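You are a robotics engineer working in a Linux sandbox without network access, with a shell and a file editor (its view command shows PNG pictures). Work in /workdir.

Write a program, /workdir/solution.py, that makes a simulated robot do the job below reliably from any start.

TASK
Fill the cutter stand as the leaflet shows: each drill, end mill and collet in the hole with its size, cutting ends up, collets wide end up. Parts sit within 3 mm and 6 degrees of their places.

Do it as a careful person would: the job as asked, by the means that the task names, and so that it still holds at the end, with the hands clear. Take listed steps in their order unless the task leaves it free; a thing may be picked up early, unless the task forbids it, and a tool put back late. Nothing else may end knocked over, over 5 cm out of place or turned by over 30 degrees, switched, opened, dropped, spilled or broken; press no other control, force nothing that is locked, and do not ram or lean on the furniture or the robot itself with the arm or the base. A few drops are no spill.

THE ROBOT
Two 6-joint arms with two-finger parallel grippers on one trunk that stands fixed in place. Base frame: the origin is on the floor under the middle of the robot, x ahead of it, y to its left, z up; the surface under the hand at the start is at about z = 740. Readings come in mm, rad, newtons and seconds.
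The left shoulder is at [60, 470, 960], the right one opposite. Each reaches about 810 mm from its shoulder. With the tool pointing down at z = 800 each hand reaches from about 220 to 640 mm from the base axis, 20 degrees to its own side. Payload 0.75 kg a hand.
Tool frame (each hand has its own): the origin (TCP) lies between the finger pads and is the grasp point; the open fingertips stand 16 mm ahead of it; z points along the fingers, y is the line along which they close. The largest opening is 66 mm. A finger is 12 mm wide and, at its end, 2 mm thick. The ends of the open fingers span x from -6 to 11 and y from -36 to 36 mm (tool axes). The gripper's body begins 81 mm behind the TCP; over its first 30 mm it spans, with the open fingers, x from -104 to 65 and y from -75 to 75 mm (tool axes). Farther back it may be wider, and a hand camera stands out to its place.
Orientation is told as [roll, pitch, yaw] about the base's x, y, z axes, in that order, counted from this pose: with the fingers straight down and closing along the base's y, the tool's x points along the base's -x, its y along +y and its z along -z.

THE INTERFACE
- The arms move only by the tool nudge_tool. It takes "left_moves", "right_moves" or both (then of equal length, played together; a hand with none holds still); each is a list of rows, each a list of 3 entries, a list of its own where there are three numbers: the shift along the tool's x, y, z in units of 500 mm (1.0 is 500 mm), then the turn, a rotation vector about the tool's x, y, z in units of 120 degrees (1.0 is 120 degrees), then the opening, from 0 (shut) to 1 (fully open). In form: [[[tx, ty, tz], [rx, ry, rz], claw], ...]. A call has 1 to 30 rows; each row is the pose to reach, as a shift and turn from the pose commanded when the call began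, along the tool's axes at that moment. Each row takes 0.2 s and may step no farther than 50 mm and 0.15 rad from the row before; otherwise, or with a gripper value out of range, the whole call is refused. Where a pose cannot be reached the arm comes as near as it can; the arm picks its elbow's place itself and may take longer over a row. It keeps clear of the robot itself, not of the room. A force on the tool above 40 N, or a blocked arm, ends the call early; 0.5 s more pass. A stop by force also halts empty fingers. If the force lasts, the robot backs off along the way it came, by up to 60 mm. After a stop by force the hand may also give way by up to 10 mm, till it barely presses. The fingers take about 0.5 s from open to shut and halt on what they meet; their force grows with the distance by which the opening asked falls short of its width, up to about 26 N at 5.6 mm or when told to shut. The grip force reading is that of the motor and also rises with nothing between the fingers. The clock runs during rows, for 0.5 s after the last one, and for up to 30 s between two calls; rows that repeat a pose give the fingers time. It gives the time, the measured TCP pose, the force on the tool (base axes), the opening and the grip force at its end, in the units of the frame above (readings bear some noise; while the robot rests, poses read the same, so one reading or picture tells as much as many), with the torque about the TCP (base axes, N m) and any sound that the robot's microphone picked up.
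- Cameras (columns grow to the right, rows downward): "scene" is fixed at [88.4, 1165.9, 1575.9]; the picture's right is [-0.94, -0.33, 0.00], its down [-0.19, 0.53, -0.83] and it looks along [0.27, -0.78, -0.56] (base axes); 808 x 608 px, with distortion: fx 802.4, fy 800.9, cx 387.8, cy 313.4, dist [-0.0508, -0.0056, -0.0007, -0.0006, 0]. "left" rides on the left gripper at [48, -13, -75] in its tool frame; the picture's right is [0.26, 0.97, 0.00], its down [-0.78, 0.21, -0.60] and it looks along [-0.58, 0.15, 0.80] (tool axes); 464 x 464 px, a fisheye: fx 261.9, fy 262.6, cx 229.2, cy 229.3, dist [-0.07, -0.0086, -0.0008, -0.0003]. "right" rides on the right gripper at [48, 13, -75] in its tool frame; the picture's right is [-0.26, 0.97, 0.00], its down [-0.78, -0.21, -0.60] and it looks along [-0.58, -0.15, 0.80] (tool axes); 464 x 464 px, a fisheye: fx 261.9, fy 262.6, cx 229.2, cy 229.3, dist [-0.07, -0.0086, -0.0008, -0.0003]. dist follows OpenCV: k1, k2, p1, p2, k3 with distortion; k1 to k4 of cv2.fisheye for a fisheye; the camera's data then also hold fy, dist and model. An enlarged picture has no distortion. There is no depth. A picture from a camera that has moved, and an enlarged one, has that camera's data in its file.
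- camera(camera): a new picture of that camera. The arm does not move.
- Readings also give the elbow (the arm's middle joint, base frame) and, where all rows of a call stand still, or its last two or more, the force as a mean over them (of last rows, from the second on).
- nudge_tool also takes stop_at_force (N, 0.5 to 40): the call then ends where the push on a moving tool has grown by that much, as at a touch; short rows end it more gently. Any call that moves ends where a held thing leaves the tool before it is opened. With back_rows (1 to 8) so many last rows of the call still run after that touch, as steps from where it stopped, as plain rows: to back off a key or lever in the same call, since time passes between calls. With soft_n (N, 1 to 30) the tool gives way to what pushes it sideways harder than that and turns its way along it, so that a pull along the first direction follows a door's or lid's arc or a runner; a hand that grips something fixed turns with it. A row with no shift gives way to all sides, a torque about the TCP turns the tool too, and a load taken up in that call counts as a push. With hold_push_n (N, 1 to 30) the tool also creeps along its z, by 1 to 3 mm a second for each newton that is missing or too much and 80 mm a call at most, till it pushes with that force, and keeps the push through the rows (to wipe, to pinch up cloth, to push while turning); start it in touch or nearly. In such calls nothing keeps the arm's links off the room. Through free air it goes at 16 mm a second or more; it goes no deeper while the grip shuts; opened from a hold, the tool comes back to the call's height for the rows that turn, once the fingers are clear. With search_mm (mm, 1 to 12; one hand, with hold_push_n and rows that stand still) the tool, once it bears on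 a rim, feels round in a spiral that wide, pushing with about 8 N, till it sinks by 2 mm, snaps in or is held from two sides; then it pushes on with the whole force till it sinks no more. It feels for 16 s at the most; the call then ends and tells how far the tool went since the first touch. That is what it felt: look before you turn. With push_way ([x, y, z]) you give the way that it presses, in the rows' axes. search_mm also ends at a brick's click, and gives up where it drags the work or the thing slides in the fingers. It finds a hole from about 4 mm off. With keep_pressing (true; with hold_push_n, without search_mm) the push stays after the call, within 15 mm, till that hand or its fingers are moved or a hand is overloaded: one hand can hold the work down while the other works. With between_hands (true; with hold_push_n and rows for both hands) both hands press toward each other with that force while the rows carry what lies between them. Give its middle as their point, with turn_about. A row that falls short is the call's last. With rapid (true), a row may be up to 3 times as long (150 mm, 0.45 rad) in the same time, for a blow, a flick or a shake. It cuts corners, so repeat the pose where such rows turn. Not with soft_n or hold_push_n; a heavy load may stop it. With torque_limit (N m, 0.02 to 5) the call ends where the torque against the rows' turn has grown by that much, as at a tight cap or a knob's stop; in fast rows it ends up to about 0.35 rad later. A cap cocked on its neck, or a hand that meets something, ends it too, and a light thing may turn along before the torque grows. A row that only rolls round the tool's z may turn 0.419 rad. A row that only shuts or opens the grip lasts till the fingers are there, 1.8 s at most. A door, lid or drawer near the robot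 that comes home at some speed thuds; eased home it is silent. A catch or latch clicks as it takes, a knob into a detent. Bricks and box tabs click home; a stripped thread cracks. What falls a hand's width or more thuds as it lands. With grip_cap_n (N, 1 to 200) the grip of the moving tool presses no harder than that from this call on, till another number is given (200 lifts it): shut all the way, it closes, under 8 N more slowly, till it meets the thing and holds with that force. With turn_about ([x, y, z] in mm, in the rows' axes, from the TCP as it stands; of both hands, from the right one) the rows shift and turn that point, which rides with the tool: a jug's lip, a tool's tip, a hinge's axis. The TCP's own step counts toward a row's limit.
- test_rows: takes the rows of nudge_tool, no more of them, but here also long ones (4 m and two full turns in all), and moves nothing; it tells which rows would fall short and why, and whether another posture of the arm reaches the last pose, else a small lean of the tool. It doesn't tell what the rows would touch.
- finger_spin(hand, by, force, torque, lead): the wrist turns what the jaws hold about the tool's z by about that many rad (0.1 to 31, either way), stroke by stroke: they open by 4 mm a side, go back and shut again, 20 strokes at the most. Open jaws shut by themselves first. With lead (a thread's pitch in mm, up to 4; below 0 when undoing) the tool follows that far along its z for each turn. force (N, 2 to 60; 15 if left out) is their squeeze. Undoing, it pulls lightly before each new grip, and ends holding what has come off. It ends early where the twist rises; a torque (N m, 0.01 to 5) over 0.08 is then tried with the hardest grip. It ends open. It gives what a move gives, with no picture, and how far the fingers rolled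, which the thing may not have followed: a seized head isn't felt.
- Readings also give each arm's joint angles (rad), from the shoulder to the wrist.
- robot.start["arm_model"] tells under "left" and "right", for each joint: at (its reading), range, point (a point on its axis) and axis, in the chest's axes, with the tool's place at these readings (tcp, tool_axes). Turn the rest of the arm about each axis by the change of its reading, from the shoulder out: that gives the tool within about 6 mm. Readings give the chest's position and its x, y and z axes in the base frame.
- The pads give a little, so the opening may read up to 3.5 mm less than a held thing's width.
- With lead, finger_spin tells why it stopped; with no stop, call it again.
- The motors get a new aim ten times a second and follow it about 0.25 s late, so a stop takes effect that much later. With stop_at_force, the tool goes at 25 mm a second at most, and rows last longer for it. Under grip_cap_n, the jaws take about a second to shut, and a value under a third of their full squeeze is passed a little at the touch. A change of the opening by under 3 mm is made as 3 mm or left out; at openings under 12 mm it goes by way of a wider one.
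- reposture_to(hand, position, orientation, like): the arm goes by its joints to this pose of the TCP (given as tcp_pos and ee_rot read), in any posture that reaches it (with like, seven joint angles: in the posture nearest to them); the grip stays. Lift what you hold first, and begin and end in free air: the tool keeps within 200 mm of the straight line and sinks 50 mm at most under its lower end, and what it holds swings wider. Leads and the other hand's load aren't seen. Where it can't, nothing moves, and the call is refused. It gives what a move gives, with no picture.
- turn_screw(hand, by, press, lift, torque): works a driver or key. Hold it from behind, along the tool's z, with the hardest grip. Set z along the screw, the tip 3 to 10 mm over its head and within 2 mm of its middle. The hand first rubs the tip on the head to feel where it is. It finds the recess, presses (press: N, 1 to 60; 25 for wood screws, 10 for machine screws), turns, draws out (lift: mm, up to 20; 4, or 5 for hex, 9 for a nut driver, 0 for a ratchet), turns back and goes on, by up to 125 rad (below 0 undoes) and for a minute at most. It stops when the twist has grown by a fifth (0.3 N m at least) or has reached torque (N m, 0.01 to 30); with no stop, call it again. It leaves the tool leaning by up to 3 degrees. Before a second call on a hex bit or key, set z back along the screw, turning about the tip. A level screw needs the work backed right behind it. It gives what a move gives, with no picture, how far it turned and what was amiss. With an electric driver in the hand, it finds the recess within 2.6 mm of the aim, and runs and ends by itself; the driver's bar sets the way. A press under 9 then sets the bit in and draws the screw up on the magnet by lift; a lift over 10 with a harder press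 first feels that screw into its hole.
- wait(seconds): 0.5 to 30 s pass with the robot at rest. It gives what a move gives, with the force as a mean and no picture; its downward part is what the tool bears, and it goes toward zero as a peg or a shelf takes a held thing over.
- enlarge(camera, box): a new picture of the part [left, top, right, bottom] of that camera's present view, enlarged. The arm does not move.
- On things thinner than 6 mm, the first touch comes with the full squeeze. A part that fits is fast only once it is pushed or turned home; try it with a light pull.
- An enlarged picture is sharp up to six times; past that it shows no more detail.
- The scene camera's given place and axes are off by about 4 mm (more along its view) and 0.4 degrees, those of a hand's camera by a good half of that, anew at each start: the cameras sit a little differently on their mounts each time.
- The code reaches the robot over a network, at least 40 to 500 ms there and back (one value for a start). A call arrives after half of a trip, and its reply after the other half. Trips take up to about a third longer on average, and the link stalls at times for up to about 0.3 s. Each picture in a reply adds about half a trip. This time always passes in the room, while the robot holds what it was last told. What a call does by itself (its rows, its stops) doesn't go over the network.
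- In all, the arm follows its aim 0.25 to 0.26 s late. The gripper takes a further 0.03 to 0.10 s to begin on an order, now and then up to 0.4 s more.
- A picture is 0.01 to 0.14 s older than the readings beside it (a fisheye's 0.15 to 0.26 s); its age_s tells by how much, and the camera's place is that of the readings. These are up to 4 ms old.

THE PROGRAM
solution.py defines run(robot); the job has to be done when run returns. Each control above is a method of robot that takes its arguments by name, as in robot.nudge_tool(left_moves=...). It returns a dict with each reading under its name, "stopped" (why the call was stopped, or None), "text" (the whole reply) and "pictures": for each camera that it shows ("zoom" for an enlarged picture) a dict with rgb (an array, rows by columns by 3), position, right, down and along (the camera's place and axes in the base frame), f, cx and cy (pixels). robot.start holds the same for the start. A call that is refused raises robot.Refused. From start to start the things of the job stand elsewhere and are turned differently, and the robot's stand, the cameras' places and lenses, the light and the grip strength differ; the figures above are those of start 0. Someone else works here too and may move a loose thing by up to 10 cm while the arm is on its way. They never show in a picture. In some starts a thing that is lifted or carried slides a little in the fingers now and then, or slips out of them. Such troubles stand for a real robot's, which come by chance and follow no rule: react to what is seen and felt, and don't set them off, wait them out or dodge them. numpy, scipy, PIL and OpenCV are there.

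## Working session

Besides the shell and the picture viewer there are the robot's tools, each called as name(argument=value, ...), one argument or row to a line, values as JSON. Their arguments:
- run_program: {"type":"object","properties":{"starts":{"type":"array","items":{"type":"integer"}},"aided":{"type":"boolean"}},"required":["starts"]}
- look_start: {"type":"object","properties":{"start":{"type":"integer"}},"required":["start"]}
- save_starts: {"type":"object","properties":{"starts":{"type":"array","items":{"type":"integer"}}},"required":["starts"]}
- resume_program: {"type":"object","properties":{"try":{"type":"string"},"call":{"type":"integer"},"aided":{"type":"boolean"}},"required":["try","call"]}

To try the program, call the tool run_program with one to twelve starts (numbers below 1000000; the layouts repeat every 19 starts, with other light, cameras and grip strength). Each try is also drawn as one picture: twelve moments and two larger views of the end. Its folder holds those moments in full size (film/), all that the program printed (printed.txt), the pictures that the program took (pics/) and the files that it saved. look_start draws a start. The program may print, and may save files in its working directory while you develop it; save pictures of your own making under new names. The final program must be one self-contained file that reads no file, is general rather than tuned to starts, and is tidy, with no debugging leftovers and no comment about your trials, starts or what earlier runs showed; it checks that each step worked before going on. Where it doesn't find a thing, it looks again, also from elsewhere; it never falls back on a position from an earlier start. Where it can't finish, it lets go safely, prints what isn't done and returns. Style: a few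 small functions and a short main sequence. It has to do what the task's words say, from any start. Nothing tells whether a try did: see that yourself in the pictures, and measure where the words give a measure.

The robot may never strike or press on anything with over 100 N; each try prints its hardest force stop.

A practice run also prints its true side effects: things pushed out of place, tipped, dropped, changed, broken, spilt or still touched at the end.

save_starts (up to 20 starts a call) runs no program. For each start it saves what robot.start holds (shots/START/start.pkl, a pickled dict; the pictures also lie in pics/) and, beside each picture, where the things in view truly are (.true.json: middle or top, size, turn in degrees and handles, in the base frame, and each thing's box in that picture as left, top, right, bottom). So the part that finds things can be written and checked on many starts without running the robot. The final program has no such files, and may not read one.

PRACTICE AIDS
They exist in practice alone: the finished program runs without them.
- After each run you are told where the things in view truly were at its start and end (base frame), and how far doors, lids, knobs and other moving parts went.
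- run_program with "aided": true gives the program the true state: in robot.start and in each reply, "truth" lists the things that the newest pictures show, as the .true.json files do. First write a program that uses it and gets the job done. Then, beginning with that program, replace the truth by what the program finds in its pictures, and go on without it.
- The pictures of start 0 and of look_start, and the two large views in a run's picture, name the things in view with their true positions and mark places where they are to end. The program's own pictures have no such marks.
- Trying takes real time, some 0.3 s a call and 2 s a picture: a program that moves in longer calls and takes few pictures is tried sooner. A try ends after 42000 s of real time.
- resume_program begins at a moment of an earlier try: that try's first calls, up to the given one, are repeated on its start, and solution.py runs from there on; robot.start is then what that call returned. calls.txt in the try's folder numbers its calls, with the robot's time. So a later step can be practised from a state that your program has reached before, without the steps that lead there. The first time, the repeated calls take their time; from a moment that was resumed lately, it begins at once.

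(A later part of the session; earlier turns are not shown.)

```bash
cd /workdir; cat src/50_plan.py src/60_steps.py src/70_main.py
```

```text
# ---------------------------------------------------------------- choosing grasps and poses

def grasp_of(part, reach, lean, ahead=5.0):
    """A part's ends in the tool's frame: held `reach` from its foot, the fingers leaning toward the foot."""
    axis = -np.array([np.cos(np.radians(lean)), 0, np.sin(np.radians(lean))])
    return part.lying(ahead * EZ - reach * axis, axis)


def frame_of(ends, side):
    x = axis_of(ends)
    z = unit(np.cross(x, side))
    return pose(np.array([x, np.cross(z, x), z]).T, ends[0])


def holding(ends, grasp, spin):
    """The tool poses at which a part so grasped has these ends; spin (degrees) turns the hand round it."""
    axis = axis_of(ends)
    side = EY if abs(axis[2]) > 0.9 else np.cross(EZ, axis)
    return frame_of(ends, side) @ pose(turn(EX, np.radians(spin)), np.zeros(3)) @ inverse(frame_of(grasp, EY))


def rating(arm, stages, opening, enough, but=None):
    """Above 0 where the arm can take all the poses of a move; 1 with room to spare in joints and around."""
    score = np.min([joint_room(arm.solve(T)) for T in stages], axis=0) / 0.2
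    fit = np.flatnonzero(score > 0)
    if len(fit):
        balls, rods = hand_balls(arm.sign, round(opening)), arm.obstacles(but)
        gap = np.min([clearance(T[fit], balls, rods) for T in stages], axis=0) / enough - 0.15
        score[fit] = np.minimum(np.minimum(score[fit], gap), 1) + 0.05 * np.clip(np.minimum(score[fit], gap), 0, 2)
    return score


def pick_opening(part):
    return 2 * part.radius + 13


def release_opening(part):
    return 2 * part.radius + (8 if part.kind == COLLET else 11)


def pick_pose(arm, part, grasp, but=None):
    """The best pose for taking a part with this grasp, and its rating."""
    upright = abs(axis_of(part.ends)[2]) > 0.9
    spin = np.arange(-120, 121, 10.0) if upright else np.arange(-30, 31, 5.0)
    T = holding(part.ends, grasp, spin)
    score = rating(arm, [T, shifted(T, 15 * EZ), shifted(T, 40 * EZ)], pick_opening(part), 4.0, but or part)
    score -= np.abs(spin) * (0.0005 if upright else 0.008)
    return T[score.argmax()], score.max()


def put_pose(arm, part, grasp, ends):
    """The best pose for standing a part so grasped at these ends, and its rating."""
    spin = np.arange(-90, 91, 5.0)
    T = holding(ends, grasp, spin)
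    stages = [T, shifted(T, (HOLE_DEPTH[part.kind] + 14) * EZ), drawn_back(T, 35)]
    score = rating(arm, stages, release_opening(part), 4.0 if part.kind == COLLET else 8.0, part)
    score -= np.abs(spin) * 0.001
    return T[score.argmax()], score.max()


def grasps(part):
    """Grasps with which a part can be stood in its hole."""
    if part.kind == COLLET:
        return [grasp_of(part, 31, 90 - tilt) for tilt in (10, 20, 30, 40, 50)]
    reaches = (44, 50, 56, 62, 70) if part.kind == DRILL else part.length - np.array([7, 12, 18])
    return [grasp_of(part, reach, lean) for reach in reaches for lean in (24, 28, 32, 36, 42)]


def passing_grasps(part):
    """Grasps near a cutter's foot that leave room for the other hand."""
    return [grasp_of(part, part.length / 2 + along, lean, 8.0)
            for along in (-3, -1, 1, 3) for lean in (0, -10, -20, -30)]


def hand_gaps(giver, taker, grasp, turns):
    """The room between the two hands on one part, for each turn (degrees) of the taker round it."""
    T = holding(giver.grasp, grasp, turns)
    balls = hand_balls(taker.sign, round(pick_opening(giver.held)))
    theirs = hand_balls(giver.sign, round(release_opening(giver.held)))
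    stages = T, drawn_back(T, 20), shifted(T, 20 * EZ)
    return np.min([ball_gap(apply(P, balls[:, :3]), balls[:, 3], theirs).min(-1) for P in stages], axis=0)


def meeting(giver, taker, grasp):
    """The giver's pose, and the taker's as seen from the giver, for handing a part over low above the mat."""
    spin = np.arange(0, 360, 15.0)
    offers = holding(giver.grasp, grasp, spin)
    gaps = np.clip(hand_gaps(giver, taker, grasp, spin) / 8 - 0.2, -1, 1)
    middle = np.clip((giver.root(giver.errors) + taker.root(taker.errors))[1, 3] / 2, -100, 100)
    yaw, tilt, roll, x, y, z = choices(giver.sign * np.arange(-110, -19, 15), np.arange(30, 91, 15),
                                       np.arange(-120, 121, 20), [-120], middle + np.array([-60, 0]), [140, 190])
    G = pose(facing(yaw, tilt, roll), np.c_[x, y, z])
    T = G[:, None] @ offers[gaps > 0]
    rooms = [np.minimum(joint_room(arm.solve(P)), joint_room(arm.solve(drawn_back(P, 60))))
             for arm, P in ((giver, G[:, None]), (taker, T))]
    score = np.minimum(np.minimum(*rooms) / 0.3, gaps[gaps > 0]) - (np.abs(roll) / 600 + z / 500)[:, None]
    for i, k in zip(*np.unravel_index(np.argsort(-score, axis=None)[:300], score.shape)):
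        if min(rooms[0][i, 0], rooms[1][i, k]) > 0 and all(
                clearance(np.array([P, drawn_back(P, 60)]), arm.balls(), arm.obstacles()).min() > 28
                for arm, P in ((giver, G[i]), (taker, T[i, k]))):
            return G[i], offers[gaps > 0][k]
    raise Trouble("the hands cannot meet")


# ---------------------------------------------------------------- handling a part

# Where to aim beside a hole's middle, try after try: along the fingers and across them
ASIDES = [(0, 0), (0, 0), (1.3, 0), (-1.3, 0), (0, 1.2), (0, -1.2), (2.5, 0), (-2.5, 0)]


def close_on(arm, part):
    """Shut the fingers on a part and check by their gap that they have it."""
    arm.grip(0)
    if not fits_gap(arm, part, 3.0 if arm.other.held is part else 1.2):
        gap = arm.reading("finger_gap")
        arm.grip(pick_opening(part))
        arm.slide(drawn_back(arm.tool(), 45))
        if arm.other.held is not part:
            part.lose()
        raise Trouble(f"the fingers shut to {gap} mm on the {part}")
    arm.held, arm.grasp = part, apply(inverse(arm.tool()), part.ends) * [1, 0, 1]


def let_go(arm, back=35):
    """Open the fingers and draw them off the part."""
    part, arm.held = arm.held, None
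    arm.grip(release_opening(part))
    arm.slide(drawn_back(arm.tool(), back))


def take(arm, part, grasp):
    """Pick a part up from where it lies or stands."""
    arm.other.park()
    arm.grip(pick_opening(part))
    T = pick_pose(arm, part, grasp)[0]
    arm.go(shifted(T, 35 * EZ))
    check_place(arm, part, T)
    T, score = pick_pose(arm, part, grasp)
    if score < -0.1:
        raise Trouble(f"there is no room to take the {part}")
    arm.slide(shifted(T, 12 * EZ))
    arm.slide(T, 4)
    close_on(arm, part)
    part.taken_from = part.ends
    arm.slide(shifted(T, 40 * EZ), in_air=False)
    check_held(arm)


def hand_over(giver, taker):
    """Pass a cutter from one hand to the other."""
    part = giver.held
    turns = np.arange(0, 360, 30.0)
    grasp = max(grasps(part), key=lambda g: min(put_pose(taker, part, g, part.home())[1],
                                                hand_gaps(giver, taker, g, turns).max() / 8))
    G, offer = meeting(giver, taker, grasp)
    giver.go(G)
    check_grasp(giver)
    T = giver.tool() @ offer
    taker.grip(pick_opening(part))
    taker.go(drawn_back(T, 45))
    check_held(giver)
    taker.slide(drawn_back(T, 15))
    taker.slide(T, 4)
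    part.ends = apply(giver.tool(), giver.grasp)
    close_on(taker, part)
    let_go(giver, 55)
    check_held(taker)
    giver.park()


def enter_hole(arm, H):
    """Lower the held part's foot a little way into its hole; tells whether it went in."""
    part = arm.held
    depth = HOLE_DEPTH[part.kind]
    arm.slide(shifted(H, (depth + 6) * EZ), 3)
    arm.slide(shifted(H, (depth - 8) * EZ), 2.5, in_air=False)
    check_held(arm)
    if apply(arm.tool(), arm.grasp[0])[2] < part.hole[2] - 4:
        return True
    arm.slide(shifted(H, (depth + 12) * EZ), 4, in_air=False)
    return False


def reachable_put(arm, ends):
    T, score = put_pose(arm, arm.held, arm.grasp, ends)
    if score < -0.1:
        raise Trouble(f"the {arm.held} cannot be stood up as it is held")
    return T


def insert(arm):
    """Stand the held part in its hole."""
    part = arm.held
    arm.other.park()
    arm.go(shifted(reachable_put(arm, part.home()), (HOLE_DEPTH[part.kind] + 12) * EZ))
    for attempt, (along, across) in enumerate(ASIDES):
        check_grasp(arm, 0.05 if attempt else 0.03)
        H = reachable_put(arm, part.home())
        aside = (along * np.cross(H[:3, 1], EZ) + across * H[:3, 1]) * (2 if part.kind == COLLET else 1)
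        if enter_hole(arm, shifted(H, aside)):
            break
    else:
        raise Trouble(f"the {part} does not go into its hole")
    arm.slide(shifted(H, 3 * EZ), 4, in_air=False)
    part.ends = part.home()
    let_go(arm)
    part.seated = is_seated(arm, part)
    if not part.seated:
        arm.slide(shifted(arm.tool(), 20 * EZ))
        part.seated = is_seated(arm, part)
    if not part.seated:
        part.lose()
        raise Trouble(f"the {part} does not stand in its hole")


def set_down(arm, ends):
    """Stand or lay the held part down at these ends."""
    part = arm.held
    T = pick_pose(arm, Part(part.kind, part.size, ends), arm.grasp, part)[0]
    arm.go(shifted(T, 25 * EZ))
    check_held(arm)
    arm.slide(shifted(T, -1.0 * EZ), 3, in_air=False)
    part.ends = ends
    let_go(arm)


def relay_spot(giver, part):
    """Where on the bare mat a hand can best stand its collet, so that it can be brought home from there."""
    def worth(ends):
        moved = Part(part.kind, part.size, ends)
        room = min([rod_distance(ends.mean(0), *rod) for rod in giver.obstacles(part)] + [99])
        onward = best_way([giver, giver.other], moved, grasps(part), part)[0]
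        return min(pick_pose(giver, moved, giver.grasp, part)[1], room / 45, onward)

    spots = [part.lying(np.array([x, y, 0.0]), EZ) for x in (-120, -150) for y in range(-150, 121, 45)]
    return max(spots, key=worth)


def best_way(arms, part, options, but):
    """The best rating, arm and grasp for bringing a part home with one hand."""
    ways = [(min(pick_pose(arm, part, g, but)[1], put_pose(arm, but, g, part.home())[1]), arm, g)
            for arm in arms for g in options]
    return max(ways, key=lambda way: way[0])


def best_pick(arms, part):
    """The best rating, arm and grasp for picking a part up to pass it on."""
    options = grasps(part) if part.kind == COLLET else passing_grasps(part)
    return max(((pick_pose(arm, part, g)[1], arm, g) for arm in arms for g in options), key=lambda way: way[0])


def fetch(arms, part):
    """Pick a part up: with the hand that can bring it home, else with one that can pass it on."""
    way = best_way(arms, part, grasps(part), part)
    givers = [arm for arm in arms if part.kind == COLLET
              or max(put_pose(arm.other, part, g, part.home())[1] for g in grasps(part)) > 0]
    if way[0] < 0.3 and givers:
        way = max(way, best_pick(givers, part), key=lambda way: way[0])
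    score, arm, grasp = way
    if score > 0:
        take(arm, part, grasp)
        return
    near = [p for p in arm.parts if p.kind == COLLET and p is not part and p.ends is not None and not p.seated
            and rod_distance(p.ends[1], part.ends, part.radius) < 60]
    if not near:
        raise Trouble(f"no hand can take the {part}")
    persist(step_aside, arms, min(near, key=lambda p: rod_distance(p.ends[1], part.ends, part.radius)))


def holder(arms, part):
    return next((arm for arm in arms if arm.held is part), None)


def step_home(arms, part):
    """Do what brings a part nearer to its hole; tells whether it is there."""
    arm = holder(arms, part)
    if arm is None:
        (find_again if part.ends is None else fetch)(arms, part)
    elif put_pose(arm, part, arm.grasp, part.home())[1] > 0.1:
        insert(arm)
    elif part.kind == COLLET:
        set_down(arm, relay_spot(arm, part))
    else:
        hand_over(arm, arm.other)
    return part.seated


def step_aside(arms, part):
    """Do what brings a collet out of the way; tells whether it is there."""
    arm = holder(arms, part)
    if arm:
        set_down(arm, relay_spot(arm, part))
    elif part.ends is None:
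        find_again(arms, part)
    else:
        _, taker, grasp = best_pick(arms, part)
        take(taker, part, grasp)
    return arm is not None


def recover(arms):
    """After a step has failed: note what has left the fingers, and lift the hands clear."""
    for arm in arms:
        arm.reply = arm.robot.wait(seconds=0.5)
        if arm.held and not fits_gap(arm, arm.held, 3.0):
            part, arm.held = arm.held, None
            if arm.other.held is not part:
                part.ends = apply(arm.tool(), arm.grasp)
                part.lose()
    for arm in sorted(arms, key=lambda a: a.held is not None):
        if arm.leeway(arm.joints()) < 8:
            arm.slide(shifted(arm.tool(), 35 * EZ) if arm.held else drawn_back(arm.tool(), 40), in_air=False)


def persist(step, arms, part):
    """Repeat a step till it tells that it is done; after too many troubles, put the part back and give up."""
    troubles = 0
    for _ in range(20):
        try:
            if troubles > 5 or step(arms, part):
                break
        except Trouble as trouble:
            print(f"Trouble: {trouble}")
            troubles += 1
            with contextlib.suppress(Trouble):
                recover(arms)
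    if holder(arms, part):
        set_down(holder(arms, part), part.taken_from)


# ---------------------------------------------------------------- the job

ORDER = ([(DRILL, size) for size in (9, 8, 7, 6, 12, 11, 10)] + [(MILL, size) for size in range(16, 5, -2)]
         + [(COLLET, size) for size in range(6, 17, 2)])


def behind_stand(part):
    """Whether a part is a collet that the cutters would shut in, once they stand."""
    return part.kind == COLLET and part.ends is not None and part.ends[0, 0] > 0 and abs(part.ends[0, 1]) < 175


def fill_stand(robot, arms, parts):
    locate_board(robot, arms)
    for arm in arms:
        calibrate(arm)
        arm.park()
    search(arms, parts, SPOTS)
    for part in filter(behind_stand, parts):
        persist(step_aside, arms, part)
    for part in parts:
        persist(step_home, arms, part)


def run(robot):
    parts = [Part(*name) for name in ORDER]
    left, right = arms = [Arm(robot, side, parts) for side in ("left", "right")]
    left.other, right.other = right, left
    try:
        fill_stand(robot, arms, parts)
    except (Trouble, robot.Refused) as trouble:
        print(f"Giving up: {trouble}")
    for arm in arms:
        with contextlib.suppress(Trouble, robot.Refused):
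            arm.park()
    missing = [str(part) for part in parts if not part.seated]
    print(f"Not in the stand: {', '.join(missing)}" if missing else "All parts stand in their holes.")
```

```bash
cd /workdir; cat src/32_board.py src/36_finding.py src/55_setup.py src/56_survey.py
```

```text
# ---------------------------------------------------------------- finding the board

def greenness(rgb):
    """About 1 on the mat, 0 on grey things and -1 on wood."""
    return (rgb[..., 1] - rgb[..., 0]) / (rgb[..., 1] + rgb[..., 0] + 12) / 0.14


def within(points, boxes, margin=0.0):
    """Whether points lie over any of the boxes."""
    xy, boxes = points[..., None, :2], np.reshape(boxes, (-1, 2, 3))
    return ((xy > boxes[:, 0, :2] - margin) & (xy < boxes[:, 1, :2] + margin)).all(-1).any(-1)


def find_board(view):
    """The stand's rough pose in the view's frame, from the mat's outline and the wood on it, and a score."""
    step, top = 5.0, STEPS[1, 1, 2]
    room = patch([520, 50, MAT_HEIGHT], 340, 380, step)
    low, high = (np.clip(greenness(view.sample(grid)), -1, 1) * view.shows(grid) for grid in (room, room + top * EZ))
    green, wood = np.float32(low > 0.45), np.float32(high < -0.45)
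    best = (0, np.eye(4))
    for yaw in np.radians(np.arange(-45, 46, 1.5)):
        grid = patch([0, 0, 0], 181, 201, step) @ turn(EZ, yaw)
        mat = within(grid, MAT) & ~within(grid, WOOD)
        score = (cv2.matchTemplate(green, np.float32(mat * 2 - 1), cv2.TM_CCORR)
                 + cv2.matchTemplate(wood, np.float32(within(grid, STEPS)), cv2.TM_CCORR)) / mat.sum()
        i, j = np.unravel_index(score.argmax(), score.shape)
        best = max(best, (score[i, j], pose(turn(EZ, yaw), room[i + 90, j + 100])), key=lambda b: b[0])
    return best[1], best[0]


# ---------------------------------------------------------------- finding loose parts

def chroma(rgb):
    return np.log((rgb[..., 1:] + 4) / (rgb[..., :2] + 4))


def mat_tint(rgb, known):
    """The mat's chroma in a picture that shows enough of it."""
    mat = (greenness(rgb) > 0.45) & (rgb[..., 1] > 60) & (rgb[..., 1] < 245)
    return np.median(chroma(rgb[mat]), 0) if known is None or mat.mean() > 0.1 else known


def metal(view, points):
    """How much points look like steel, and like gold, rather than like the mat, wood or their shade."""
    rgb = cv2.GaussianBlur(view.sample(points), (0, 0), 0.6)
    tint = chroma(rgb) - view.tint
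    grey = tint @ [-2.48, 3.57]
    pale_wood = (rgb[..., 0] > 205) & (tint[..., 1] < -0.03)
    return np.float32(np.clip((grey - 0.3) / 0.35, 0, 1) * ~pale_wood), np.float32(np.clip(-2 * grey - 1, 0, 1))


def at_height(view, points, z):
    """Where the lines of sight through some points reach another height."""
    eye = view.place[:3, 3]
    return eye + (points - eye) * (eye[2] - z) / (eye[2] - points[..., 2:])


def peaks_of(score, least, apart):
    """The places of a map's peaks, the highest first."""
    peaks = np.argwhere((score == cv2.dilate(score, np.ones((apart, apart)))) & (score > least))
    return peaks[np.argsort(-score[tuple(peaks.T)])]


def find_bores(view, middle, reach, step):
    """Collet tops within reach of a point, in its level: each one's middle, bore and score."""
    count = int(21 / step) | 1
    radius = np.linalg.norm(patch([0, 0, 0], count, count, step), axis=2)
    grid = patch(middle, *[count + 2 * int(reach / step)] * 2, step)
    red = cv2.morphologyEx(view.sample(grid)[..., 0], cv2.MORPH_CLOSE, np.ones([int(1 / step) | 1] * 2))
    steel, top = metal(view, grid)[0], np.float32(radius < 10)

    def mean(image, weights):
        return cv2.matchTemplate(np.float32(image), weights / weights.sum(), cv2.TM_CCORR)

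    seen, bores, scores = mean(view.sees(grid), top) > 0.999, np.arange(4, 19), []
    for bore in bores:
        ring = np.float32(1 / (1 + np.exp((bore / 2 + 0.1 - radius) / (0.6 * step))))
        fits = seen & (mean(steel, ring * top) > 0.45) & (mean(red, 1 - ring) < 0.72 * mean(red, ring * top) - 3)
        scores.append(np.where(fits, cv2.matchTemplate(red, ring, cv2.TM_CCOEFF_NORMED, mask=top), 0))
    found, scores = [], np.array(scores)
    for i, j in peaks_of(scores.max(0), 0.7, count):
        k = scores[1:-1, i, j].argmax() + 1
        found.append((grid[i + count // 2, j + count // 2], bores[k] + vertex(*scores[k - 1:k + 2, i, j]), scores[k, i, j]))
    return found


@dataclass
class Bar:
    """What looks like a lying cutter; its ends are the foot and the tip."""
    ends: np.ndarray
    width: float
    gold: bool
    whole: bool


def trace_bar(view, middle, axis):
    """Follow a bar of metal from a point on it to both its ends."""
    along, across = np.arange(-160, 160, 0.5), np.arange(-12, 12.1, 0.5)
    for _ in range(3):
        side = np.cross(EZ, axis)
        strip = middle + along[:, None, None] * axis + across[:, None] * side
        seen = view.sees(strip) & within(at_height(view, strip, 0), MAT, -2)
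        steel, gold = metal(view, strip) * seen
        filled = steel + gold
        on = np.uint8(filled[:, np.abs(across) < 2.6].mean(1) > 0.3)
        runs = cv2.connectedComponents(cv2.morphologyEx(on[:, None], cv2.MORPH_CLOSE, np.ones((9, 1))))[1][:, 0]
        run = np.flatnonzero((runs == runs[len(along) // 2]) & (runs > 0))
        if len(run) < 50:
            return None
        width = np.median(filled[run].sum(1)) / 2
        weights = filled[run] * (np.abs(across) < width / 2 + 3) + 1e-3
        slope, offset = np.polyfit(along[run], weights @ across / weights.sum(1), 1, w=weights.sum(1))
        ends = middle + along[run[[0, -1]], None] * (axis + slope * side) + offset * side
        middle, axis = ends.mean(0), axis_of(ends)
    shade = np.log(view.sample(strip)[run][:, np.abs(across) < 0.4 * width, 0] + 20)
    rough = [shade[rows].std(0).mean() + 3 * gold[run][rows].mean() for rows in (slice(8, 48), slice(-48, -8))]
    around = seen[max(run[0] - 6, 0):run[-1] + 7, np.abs(across) < width / 2 + 1]
    return Bar(ends if rough[0] < rough[1] else ends[::-1], width, gold[run].sum() > 0.15 * filled[run].sum(), around.all())


def find_bars(view, middle, reach):
    """The bars of metal on the board within reach of a point, in its level."""
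    grid = patch(middle, reach, reach, 2.0)
    filled = sum(metal(view, grid)) * view.sees(grid) * within(at_height(view, grid, 0), MAT, -4)
    axes, ridges = turn(EZ, np.radians(np.arange(0, 180, 6))) @ EX, []
    for axis in axes:
        along, across = (np.abs(patch([0, 0, 0], 25, 25, 2.0) @ a) for a in (axis, np.cross(EZ, axis)))
        bands = [np.float32((along < 18) & (np.abs(across - offset) < 2)) for offset in (0, 13)]
        ridges.append(cv2.filter2D(filled, -1, bands[0] / bands[0].sum() - 2 * bands[1] / bands[1].sum()))
    bars, ridges = [], np.array(ridges)
    for i, j in peaks_of(ridges.max(0), 0.45, 7):
        if all(rod_distance(grid[i, j], bar.ends, bar.width / 2) > 3 for bar in bars):
            bar = trace_bar(view, grid[i, j], axes[ridges[:, i, j].argmax()])
            if bar and all(np.linalg.norm((bar.ends - b.ends).mean(0)) > 6 for b in bars):
                bars.append(bar)
    return bars


# ---------------------------------------------------------------- getting to know the place

def locate_board(robot, arms):
    """Move the arms out of the view and find the board in the scene camera's picture."""
    for arm in arms:
        arm.swing([arm.rest_joints()])
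    for _ in range(3):
        picture = robot.camera(camera="scene")["pictures"]["scene"]
        stand, score = find_board(View(picture, camera_pose(picture)))
        if score > 0.4:
            for arm in arms:
                arm.base = inverse(stand)
            return
    raise Trouble("the board is not to be seen")


def label_views(arm, count):
    """Poses that look at the stand from postures as unlike each other as can be."""
    yaw, tilt, roll, y, height = choices(np.arange(-70, 71, 20), [-20, 0, 20, 40], [-30, 0, 30], [-70, 0, 70], [120, 180])
    R = facing(yaw, tilt, roll)
    sight = R @ [0.05, 0, 1]
    T = pose(R, np.c_[0 * y - 20, y, 0 * y + 36] + sight / np.minimum(sight[:, 2:], -0.3) * height[:, None])
    q = arm.solve(T)
    fit = (joint_room(q) > 0.15) & (T[:, 0, 3] < 20) & (np.abs(q[:, 3]) < 1.7) & (np.abs(q[:, 5]) < 2.2)
    fit[fit] = clearance(T[fit], arm.balls(), []) > 45
    plain = np.abs(tilt - 10) + np.abs(roll) + 0.3 * np.abs(yaw) + 0.1 * np.abs(y) - 0.2 * height
    T, q, chosen = T[fit], q[fit], [plain[fit].argmin()]
    while len(chosen) < count:
        chosen.append(np.linalg.norm((q[:, None] - q[chosen]) * [2, 2, 1, 1, 1, 0.7], axis=2).min(1).argmax())
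    return T[chosen]


def calibrate(arm):
    """Learn from the stand's labels where the hand truly is when the motors tell a pose."""
    for T in label_views(arm, 14):
        arm.go(T, margin=40)
        view = arm.look()
        if not (len(arm.sightings) > 2 and arm.learn(view, (8, 3), 5)):
            arm.learn(view, (32, 8, 3), 6)
        if len(arm.sightings) == 9:
            return
    if len(arm.sightings) < 6:
        raise Trouble(f"the {arm.side} hand cannot read the stand's labels")


# ---------------------------------------------------------------- looking for the parts

# Places to look at: the drills' rack, then the whole mat
SPOTS = np.array([[-40, 230], [-40, 335]] + [[x, y] for y in (-320, -200, -70, 100, 300) for x in (50, -110)], float)


def view_pose(arm, spot):
    """The best pose for looking down on a spot of the mat, and its rating."""
    yaw, tilt, far = choices(np.arange(-60, 61, 20), np.arange(0, 51, 10), [230, 280])
    R = facing(yaw, tilt)
    T = pose(R, np.append(spot, 18) - far[:, None] * (R @ [-0.05, 0, 1]) - R @ arm.eye()[:3, 3])
    room = np.minimum(joint_room(arm.solve(T)) / 0.15, clearance(T, arm.balls(), arm.obstacles()) / 30 - 1)
    score = np.minimum(room, 1) - tilt / 100 - np.abs(yaw) / 300 + far / 500
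    return T[score.argmax()], score.max()


def box_round(ends, margin):
    return (ends[:, None] + margin * np.vstack([np.eye(3), -np.eye(3)])).reshape(-1, 3)


def explained(view, point, parts):
    """Whether what shows at a point is one of these parts."""
    sight = np.linspace(view.place[:3, 3], at_height(view, point, 0), 150)
    return any(rod_distance(sight, p.ends, p.radius).min() < 2 for p in parts if p.ends is not None)


def identify_collet(arm, top):
    """Tell from a close picture which collet has its top here, and note its place."""
    found = find_bores(arm.zoom(box_round(top[None], 17), 40), top, 5, 0.35)
    for top, bore, score in found[:1]:
        part = min((p for p in arm.parts if p.kind == COLLET), key=lambda p: abs(p.size - bore))
        part.ends, part.seated = part.lying(top - part.length * EZ, EZ), False
        return part


def resting_ends(view, ends, size):
    """The ends of a cutter of this size that is seen at these ends: in a rack's grooves, or on the mat."""
    line = np.linspace(*ends, 60)
    racked = any(all(within(line, rail).any() for rail in rails) for rails in RAILS.values())
    return at_height(view, ends, 11.8 + 0.707 * size if racked else size / 2)


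def identify_cutter(arm, bar):
    """Tell from a close picture, by its colour, length and width, which cutter a bar is, and note its place."""
    view = arm.zoom(box_round(bar.ends, 16))
    bar = trace_bar(view, bar.ends.mean(0), axis_of(bar.ends))
    if bar is None or not bar.whole:
        return None

    def misfit(part):
        length = np.linalg.norm(np.diff(resting_ends(view, bar.ends, part.size), axis=0))
        return np.hypot((length + 1 - part.length) / 2, (bar.width + 1 - part.size) / 1.5)

    part = min((p for p in arm.parts if p.kind == (MILL if bar.gold else DRILL)), key=misfit)
    if misfit(part) < 3:
        ends = resting_ends(view, bar.ends, part.size)
        part.ends, part.seated = part.lying(ends[0], axis_of(ends)), False
        return part


def look_at(arms, spot, known):
    """Look down on a spot and note the loose parts there; those that are in the set `known` are passed over."""
    arm = max(arms, key=lambda a: view_pose(a, spot)[1])
    arm.other.park()
    arm.grip(MAX_OPENING)
    arm.go(view_pose(arm, spot)[0], margin=30)
    view = arm.look()
    arm.learn(view, least=4)
    for top, _, _ in find_bores(view, np.append(spot, LENGTHS[COLLET, 6]), 150, 0.8):
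        if not explained(view, top, known):
            known |= {identify_collet(arm, top)} - {None}
    for bar in find_bars(view, np.append(spot, 18), 170):
        if bar.whole and np.linalg.norm(np.diff(bar.ends, axis=0)) > 48 and not explained(view, bar.ends.mean(0), known):
            known |= {identify_cutter(arm, bar)} - {None}


def search(arms, wanted, spots):
    """Look at one spot after the other till all the wanted parts are found."""
    known = {p for p in arms[0].parts if p.seated}
    for spot in spots:
        if all(p.ends is not None for p in wanted):
            return
        try:
            look_at(arms, spot, known)
        except Trouble as trouble:
            print(f"Could not look at a part of the mat: {trouble}")


def find_again(arms, part):
    """Look for a part where it was last known, and from there outward."""
    spots = np.vstack([SPOTS, SPOTS + [25, 50], np.clip(part.last_seen, *MAT[:, :2])])
    search(arms, [part], spots[np.argsort(np.linalg.norm(spots - part.last_seen, axis=1))])
    if part.ends is None:
        raise Trouble(f"the {part} is not to be found")
```

```bash
cd /workdir; cat dev/e1.py dev/spy.py dev/ed.py dev/t42.py dev/held.py dev/replay.py dev/mont.py; ls dev runs
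```

```text
import numpy as np
def main(C,robot,say,arms,parts):
    from core import EZ,shifted,apply,between
    np.set_printoptions(precision=1,suppress=True,linewidth=220,formatter={'float':lambda x:'%4.1f'%x})
    arm=[a for a in arms if a.held][0]; part=arm.held; depth=C.HOLE_DEPTH[part.kind]
    arm.guess_command()
    H=C.reachable_put(arm,part.home())
    foot=lambda q=None: apply(arm.tool(q),arm.grasp[0])-part.hole
    for d in ([0,0,60],[-30,20,40],[-10,-20,60],[0,0,25],[0,0,12]):
        arm.go(shifted(H,depth*EZ+d)); say('go',foot()-d)
    def jac(q): return np.array([(foot(q+d)-foot(q-d))/2e-4 for d in np.eye(6)*1e-4]).T
    def stir(H,z0,z1,v,n):
        q=arm.solve(between(shifted(H,(depth+z0)*EZ),shifted(H,(depth+z1)*EZ),np.linspace(0,1,n)))
        k=np.arange(n); a=k*np.pi*2/5; env=np.clip(np.minimum((k+1)/2,(n-1-k)/3),0,1)[:,None]
        J=jac(q[0]); circ=np.c_[np.cos(a),np.sin(a),0*a]@np.linalg.inv(J[:,:3]).T; circ=np.c_[circ,0*circ]
        way=np.sign(q[-1]-q[0])
        if v==1: cm=arm.aim(q+5.5*circ*env,way*[0,.4,0,1,1,1])
        else:
            u=circ/np.maximum(np.abs(circ).max(0),1e-9); cm=arm.aim(q+[0,0,1.0,2.0][v]*circ*env,u*env+way*[0,0,0,1,1,1]+(1-env)*way*[0,1,0,0,0,0]*(k>5)[:,None])
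        arm.send(arm.in_small_steps(list(cm)))
    look=True
    for rep in range(48):
        if look: C.check_grasp(arm,0.05)
        if rep%4==0: a=rep/4*2.4; off=np.array([np.cos(a),np.sin(a),0])*[0,1.3,2,1.3][rep//4%4]+[0,.9,0]
        H=shifted(C.reachable_put(arm,part.home()),off); v=rep%4
        arm.slide(shifted(H,(depth+5)*EZ),3); f0=foot()
        if v==0: arm.slide(shifted(H,(depth-6)*EZ),2.5,in_air=False)
        else: stir(H,3,-5,v,30)
        f1=f2=foot()
        if f1[2]>-3.5: stir(H,-4,-8,max(v,1),18); f2=foot()
        look=f2[2]<-3.5 or v==3
        say('V%d'%v,'IN ' if f1[2]<-3.5 else 'in2' if f2[2]<-3.5 else 'no ','off',off[:2]-[0,.9],'hover',f0-off,'end',f1,f2 if f2 is not f1 else '')
        arm.slide(shifted(H,(depth+12)*EZ),4,in_air=False)
    say(arm.friction*1000)
"""Development only: runs core with logging of its steps."""
import sys; sys.path.insert(0,'/workdir/dev')
import core, traceback, time, pickle
from core import *
from rec import *
np.set_printoptions(precision=1,suppress=True,linewidth=200)
W=dict(zip(range(6,17),'six seven eight nine ten eleven twelve thirteen fourteen fifteen sixteen'.split()))
def true_of(truth,p):
    n=f"{W[p.size]} millimetre {'jobber drill' if p.kind==DRILL else p.kind}"
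    return next((t for t in truth or [] if t['name']==n),None)
import copy
def snapshot(arms):
    parts=arms[0].parts
    return copy.deepcopy(dict(parts=[dict(p.__dict__) for p in parts],arms=[dict({k:v for k,v in a.__dict__.items() if k not in('robot','parts','other','held','reply')},held=None if a.held is None else parts.index(a.held)) for a in arms]))
def restore(C,robot,snap):
    parts=[C.Part(d['kind'],d['size']) for d in snap['parts']]
    for p,d in zip(parts,snap['parts']): p.__dict__.update(copy.deepcopy(d))
    arms=[C.Arm(robot,s,parts) for s in('left','right')]; arms[0].other,arms[1].other=arms[::-1]
    for a,d in zip(arms,snap['arms']): a.__dict__.update(copy.deepcopy(d)); a.held=None if d['held'] is None else parts[d['held']]
    return arms,parts
def resumed(run,call,main):
    def m(C,robot,say):
        L=pickle.load(open(f'/workdir/runs/{run}/snaps.pkl','rb')); robot.start=L['start']
        arms,parts=restore(C,robot,L['snaps'][call]); arms[0].reply=arms[1].reply=robot.wait(seconds=.5)
        main(C,robot,say,arms,parts)
    return spy(m,run)
def spy(main=None,source=None):
  def run(robot):
    import importlib; importlib.reload(core); C=core
    robot=Rec(robot); out=open('out.txt','w'); t0=time.time()
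    def say(*a): print(f'[{len(robot.calls)}]',*a,file=out,flush=True)
    def pr(*a): say('PRINT',*a); print(*a)
    C.print=pr
    start=pickle.load(open(f'/workdir/runs/{source}/snaps.pkl','rb'))['start'] if source else robot.start; snaps={}
    S=stand_of(start['truth'])+[.6,0,0] if start.get('truth') else None
    def err(p,ends):
        for c in robot.calls[::-1][:3]:
            t=true_of(c[2].get('truth'),p)
            if t and S is not None: return 'err',np.array(t['centre'])-S-ends.mean(0),'dtilt %.0f'%(t['tilt']-np.degrees(np.arccos(np.clip(axis_of(ends)[2],-1,1))))
        return ()
    def hook(obj,name,after=None,before=None):
        f=getattr(obj,name)
        def g(*a,**k):
            if before: before(*a,**k)
            r=f(*a,**k)
            if after: after(r,*a,**k)
            return r
        setattr(obj,name,g)
    st={'ctx':None,'fit':[]}
    def viewed(v,arm,pic):
        robot.note('view',side=arm.side,ctx=st['ctx'],lens=pic,place=v.place,tool=v.tool,opening=v.opening,tint=v.tint,held=arm.held and (arm.held.kind,arm.held.size),grasp=arm.grasp,
                   parts={(p.kind,p.size):(p.ends,p.seated) for p in arm.parts},S=S); st['v']=v
    hook(C.Arm,'view_of',viewed)
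    def learnt(r,arm,v,*a,**k):
        n=robot.notes[-1]
        if n['tag']=='view' and n['lens'] is v.lens: n['place'],n['tool']=v.place,v.tool
    hook(C.Arm,'learn',learnt)
    for name in ('calibrate','look_at','check_place','check_grasp','is_seated'):
        hook(C,name,before=lambda *a,name=name,**k: st.update(ctx=(name,*[(x.kind,x.size) for x in a if isinstance(x,C.Part)]),fit=[]))
    hook(C.ShankFit,'use_sides',lambda r,*a: st['fit'].append(round(float(r),2))); hook(C.ShankFit,'use_foot',lambda r,*a: st['fit'].append(round(float(r),2)))
    hook(C,'trace_bar',lambda r,*a: st.update(bar=r)); hook(C,'find_bores',lambda r,*a: st.update(bores=r))
    hook(C,'calibrate',lambda r,arm: say('cal',arm.side,len(arm.sightings),arm.errors[18:21]))
    hook(C,'look_at',before=lambda arms,spot,known: say('look',spot))
    hook(C,'identify_collet',lambda p,arm,top: say('  collet',p,top[:2],[(round(b,1),round(float(s),2)) for _,b,s in st['bores']],*(err(p,p.ends) if p else ())))
    def cut(p,arm,bar):
        b=st['bar']; say('  cutter',p,bar.ends[:,:2].ravel(),b and b.whole,*(('dL %.1f dw %.1f'%(np.linalg.norm(np.diff(C.resting_ends(st['v'],b.ends,p.size),axis=0))-p.length,b.width-p.size),*err(p,p.ends)) if p else ()))
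    hook(C,'identify_cutter',cut)
    hook(C,'take',before=lambda arm,p,g: say('take',arm.side[0],p,p.ends.ravel()))
    hook(C,'check_place',lambda r,arm,p,T: say('  pre',st['fit'],*err(p,p.ends)))
    hook(C,'close_on',lambda r,arm,p: say('  gap',arm.side[0],arm.reading('finger_gap')))
    hook(C,'check_grasp',before=lambda arm,*a: st.update(g=arm.grasp),after=lambda r,arm,*a: say('  held',arm.side[0],st['fit'],'foot moved',arm.grasp[0]-st['g'][0],'gap',arm.reading('finger_gap'),*err(arm.held,apply(arm.tool(),arm.grasp))))
    hook(C,'enter_hole',lambda r,arm,H: say('  enter',r,apply(arm.tool(),arm.grasp[0])-arm.held.hole if r else ''))
    hook(C,'is_seated',lambda r,arm,p: say('  seated',p,r,st['fit'],*err(p,p.home())))
    hook(C,'hand_over',before=lambda *a: say('  hand over')); hook(C,'set_down',before=lambda arm,e: say('  set down',e[0]))
    for name in ('step_home','step_aside'): hook(C,name,before=lambda arms,p: snaps.update({len(robot.calls):snapshot(arms)}))
    def sent(*a,**k):
        t=robot.calls[-1][2]['text']
        for line in t.split('\n'):
            if any(w in line for w in ('heard','leant','stopped in','out of reach')): say('  !!',line[:200])
    f=C.Arm.send
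    def send(self,*a,**k):
        try: f(self,*a,**k)
        finally: sent()
    C.Arm.send=send
    try: (main or (lambda C,r,say: C.run(r)))(C,robot,say)
    except Exception: say(traceback.format_exc()); print('CRASH',traceback.format_exc()[-400:])
    finally: say('real time %.0f'%(time.time()-t0)); robot.save(); pickle.dump(dict(start=start,snaps=snaps),open('snaps.pkl','wb'))
  return run
def sub(f,a,b,n=1):
    import glob
    f=glob.glob(f'/workdir/src/{f}*.py')[0]
    s=open(f).read(); assert a in s,(f,a); open(f,'w').write(s.replace(a,b) if n==0 else s.replace(a,b,n))
def tail(f,marker,new):
    import glob
    f=glob.glob(f'/workdir/src/{f}*.py')[0]
    s=open(f).read(); open(f,'w').write(s[:s.index(marker)]+new)
def span(f,a,b,new):
    import glob
    f=glob.glob(f'/workdir/src/{f}*.py')[0]
    s=open(f).read(); i=s.index(a); j=s.index(b,i); open(f,'w').write(s[:i]+new+s[j:])
from held import *
import time
P=pickle.load(open('/tmp/pairs.pkl','rb')); rng=np.random.default_rng(0); R=[]; t0=time.time(); ims=[];lab=[]
S=[]; us=ShankFit.use_sides
def g(self,*a): S.append(us(self,*a)); return S[-1]
ShankFit.use_sides=g
for k,(r,a,b,t) in enumerate(P):
    part=Part(*a['held']); v=view(b); e=measure_shank(v,part,a['grasp']); st=S[-1]
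    if e is None: print('none',r,a['call'],part,st); continue
    err=np.array(t['centre'])-a['S']-apply(v.tool,e).mean(0) if t else np.full(3,np.nan)
    dt=t['tilt']-np.degrees(np.arccos(axis_of(apply(v.tool,e))[2])) if t else np.nan
    row=[st,*(e[0]-a['grasp'][0]),*err,dt]
    if np.abs(e[0]-a['grasp'][0]).max()>3.5 or st<.5: print(r[-2:],a['call'],part,np.array(row))
    f=ShankFit(part,e,np.ones(5)); sw=rng.choice([-.35,-.2,-.1,.1,.2,.35,0,0]); sl=rng.choice([-7,-4,4,7]) if sw==0 else rng.normal()
    e2=measure_shank(v,part,f.ends(np.array([0,0,0,sw,sl])))
    d=np.full(3,np.nan) if e2 is None else e2[0]-e[0]
    R.append(row+[sw,sl,*d,part.kind==MILL])
    if not np.abs(d).max()<3: print('   perturbed',r[-2:],a['call'],part,sw,round(sl),d)
A=np.array(R); print(time.time()-t0)
for m in (0,1):
    B=A[A[:,-1]==m]; print('mean',np.nanmean(B[:,1:8],0),'sd',np.nanstd(B[:,1:8],0),'strength',np.sort(B[:,0])[:8]); print(' pert median',np.nanmedian(np.abs(B[:,10:13]),0))
from replay import *
from spy import true_of
def pairs(runs):
    out=[]
    for r in runs:
        L=load(r); N=[n for n in L['notes'] if n['tag']=='view' and n['ctx'] and n['ctx'][0]=='check_grasp' and n['held'][0]!=COLLET]
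        for a,b in zip(N,N[1:]):
            if b['call']==a['call']+1:
                t=next((x for x in (true_of(L['calls'][k][2].get('truth'),Part(*a['held'])) for k in (a['call']-1,b['call']-1)) if x),None)
                out.append((r,a,b,t))
    return out
def draw(n,ends,radius,col=(255,0,255),im=None):
    v=view(n); v=v.told_in(v.tool); im=n['lens']['rgb'].copy() if im is None else im
    eye=v.place[:3,3]; ax=axis_of(ends); side=unit(np.cross(ax,eye-ends[0]))
    P=np.vstack([ends[0]+np.arange(0,30,3)[:,None]*ax+s*radius*side for s in(-1,1)]+[rim_points(eye,ends,radius,np.linspace(-60,60,5))])
    for p in v.pixels(P): cv2.circle(im,tuple(int(round(x)) for x in p),2,col,-1)
    return im
if __name__=='__main__':
    P=pairs(['015_start0','015_start4','015_start7','015_start14']); pickle.dump(P,open('/tmp/pairs.pkl','wb')); print(len(P))
"""Replays a logged run through core (as long as the calls come in the same order)."""
import sys; sys.path.insert(0,'/workdir/dev')
import core,pickle,numpy as np,glob
from core import *
from mont import *
np.set_printoptions(precision=2,suppress=True,linewidth=200)
def load(r): return pickle.load(open(glob.glob(f'/workdir/runs/{r}*/log.pkl')[0] if '_' not in r else f'/workdir/runs/{r}/log.pkl','rb'))
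class End(BaseException): pass
class Fake:
    class Refused(Exception): pass
    def __init__(s,L,upto): s.start=L['start']; s.calls=L['calls'][:upto]; s.i=0
    def __getattr__(s,name):
        def f(**kw):
            if s.i>=len(s.calls) or s.calls[s.i][0]!=name: raise End
            s.i+=1; return s.calls[s.i-1][2]
        return f
def replay(r,upto):
    L=load(r); robot=Fake(L,upto); got={}
    f=core.fill_stand
    def g(robot,arms,parts): got.update(arms=arms,P={(p.kind,p.size):p for p in parts}); f(robot,arms,parts)
    core.fill_stand=g
    try: core.run(robot)
    except End: pass
    core.fill_stand=f; print('replayed',robot.i)
    return got['arms'],got['P']
def view(n):
    v=View(n['lens'],n['place']); v.tool,v.opening,v.tint=n['tool'],n['opening'],n['tint']; return v
import cv2, numpy as np
def mont(ims,cols,name,size=None,labels=None):
    ims=[np.ascontiguousarray(im if size is None else cv2.resize(im,size,interpolation=cv2.INTER_AREA)).copy() for im in ims]
    ims=[im if im.ndim==3 else np.dstack([im]*3) for im in ims]
    for i,im in enumerate(ims): cv2.putText(im,str(i if labels is None else labels[i]),(4,18),0,0.6,(255,0,0),2)
    while len(ims)%cols: ims.append(np.zeros_like(ims[0]))
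    cv2.imwrite('/workdir/v/'+name+'.png',np.vstack([np.hstack(ims[k:k+cols]) for k in range(0,len(ims),cols)])[:,:,::-1])
def ortho(view,x0,x1,y0,y1,z,step=0.5,grid=20):
    from core import patch
    g=patch([(x0+x1)/2,(y0+y1)/2,z],int((x1-x0)/step),int((y1-y0)/step),step)
    im=(view.sample(g)*view.shows(g)[...,None]).astype(np.uint8).copy()
    if grid:
        ov=im.copy()
        for x in np.arange(np.ceil(x0/grid)*grid,x1,grid):
            r=int(round((x1-x)/step-.5)); cv2.line(ov,(0,r),(im.shape[1],r),(255,0,255),1); cv2.putText(im,'%d'%x,(0,r-2),0,.4,(255,255,0)); cv2.putText(ov,'%d'%x,(0,r-2),0,.4,(255,255,0))
        for y in np.arange(np.ceil(y0/grid)*grid,y1,grid):
            c=int(round((y1-y)/step-.5)); cv2.line(ov,(c,0),(c,im.shape[0]),(255,0,255),1); cv2.putText(im,'%d'%y,(c+1,im.shape[0]-4),0,.35,(255,255,0)); cv2.putText(ov,'%d'%y,(c+1,im.shape[0]-4),0,.35,(255,255,0))
        im=cv2.addWeighted(im,.7,ov,.3,0)
    return im
COL=[(220,0,0),(0,150,0),(0,0,230),(200,140,0),(160,0,200),(0,170,170)]
def plot(series,w=300,h=380):
    im=np.full((h,w,3),255,np.uint8); X=np.concatenate([s[0] for s in series]); Y=np.concatenate([s[1] for s in series])
    fx=lambda x:(30+(x-X.min())/max(np.ptp(X),1e-9)*(w-40)); fy=lambda y:(h-20-(y-Y.min())/max(np.ptp(Y),1e-9)*(h-40))
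    def ticks(A):
        st=10**np.floor(np.log10(max(np.ptp(A),1e-9)/2)); st*=5 if np.ptp(A)/st>12 else 1; return np.arange(np.ceil(A.min()/st)*st,A.max(),st)
    for t in ticks(X): cv2.line(im,(int(fx(t)),0),(int(fx(t)),h),(225,)*3); cv2.putText(im,'%g'%t,(int(fx(t))-8,h-5),0,.35,(0,0,0))
    for t in ticks(Y): cv2.line(im,(0,int(fy(t))),(w,int(fy(t))),(225,)*3); cv2.putText(im,'%g'%t,(0,int(fy(t))),0,.35,(0,0,0))
    for i,(x,y) in enumerate(series):
        P=np.c_[fx(np.asarray(x)),fy(np.asarray(y))].astype(np.int32); cv2.polylines(im,[P],False,COL[i%6],1,cv2.LINE_AA)
        for p in P: cv2.circle(im,tuple(int(v) for v in p),1,COL[i%6],-1)
    return im
dev:
__pycache__
base.py
build.py
core.py
core015.py
e1.py
ed.py
exp.py
exp_all.py
exp_drills.py
exp_search.py
f1.py
f2.py
f3.py
f4.py
f5.py
fit1.py
fit2.py
fit3.py
geo.py
glyphs.json
held.pkl
held.py
l6.py
loc.py
mksnaps.py
mont.py
rec.py
ref4.pkl
ref4b.pkl
replay.py
shots.py
spy.py
surv.pkl
t1.py
t10.py
t11.py
t12.py
t13.py
t14.py
t15.py
t16.py
t17.py
t18.py
t19.py
t2.py
t20.py
t21.py
t22.py
t23.py
t24.py
t25.py
t26.py
t27.py
t28.py
t29.py
t3.py
t30.py
t31.py
t32.py
t33.py
t34.py
t35.py
t36.py
t37.py
t38.py
t39.py
t4.py
t40.py
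t41.py
t42.py
t43.py
t5.py
t6.py
t7.py
t8.py
t9.py

runs:
002_start4
003_start6
003_start9
004_start8
004_start9
005_start5
006_start9
007_start9
008_start9
009_start9
010_start9
011_start0
011_start1
012_start14
012_start2
012_start3
012_start31
012_start5
012_start7
013_start5
014_start0
014_start4
015_start0
015_start14
015_start4
015_start7
016_start4
017_start4
018_start4
019_start4
020_start4
021_start4
```

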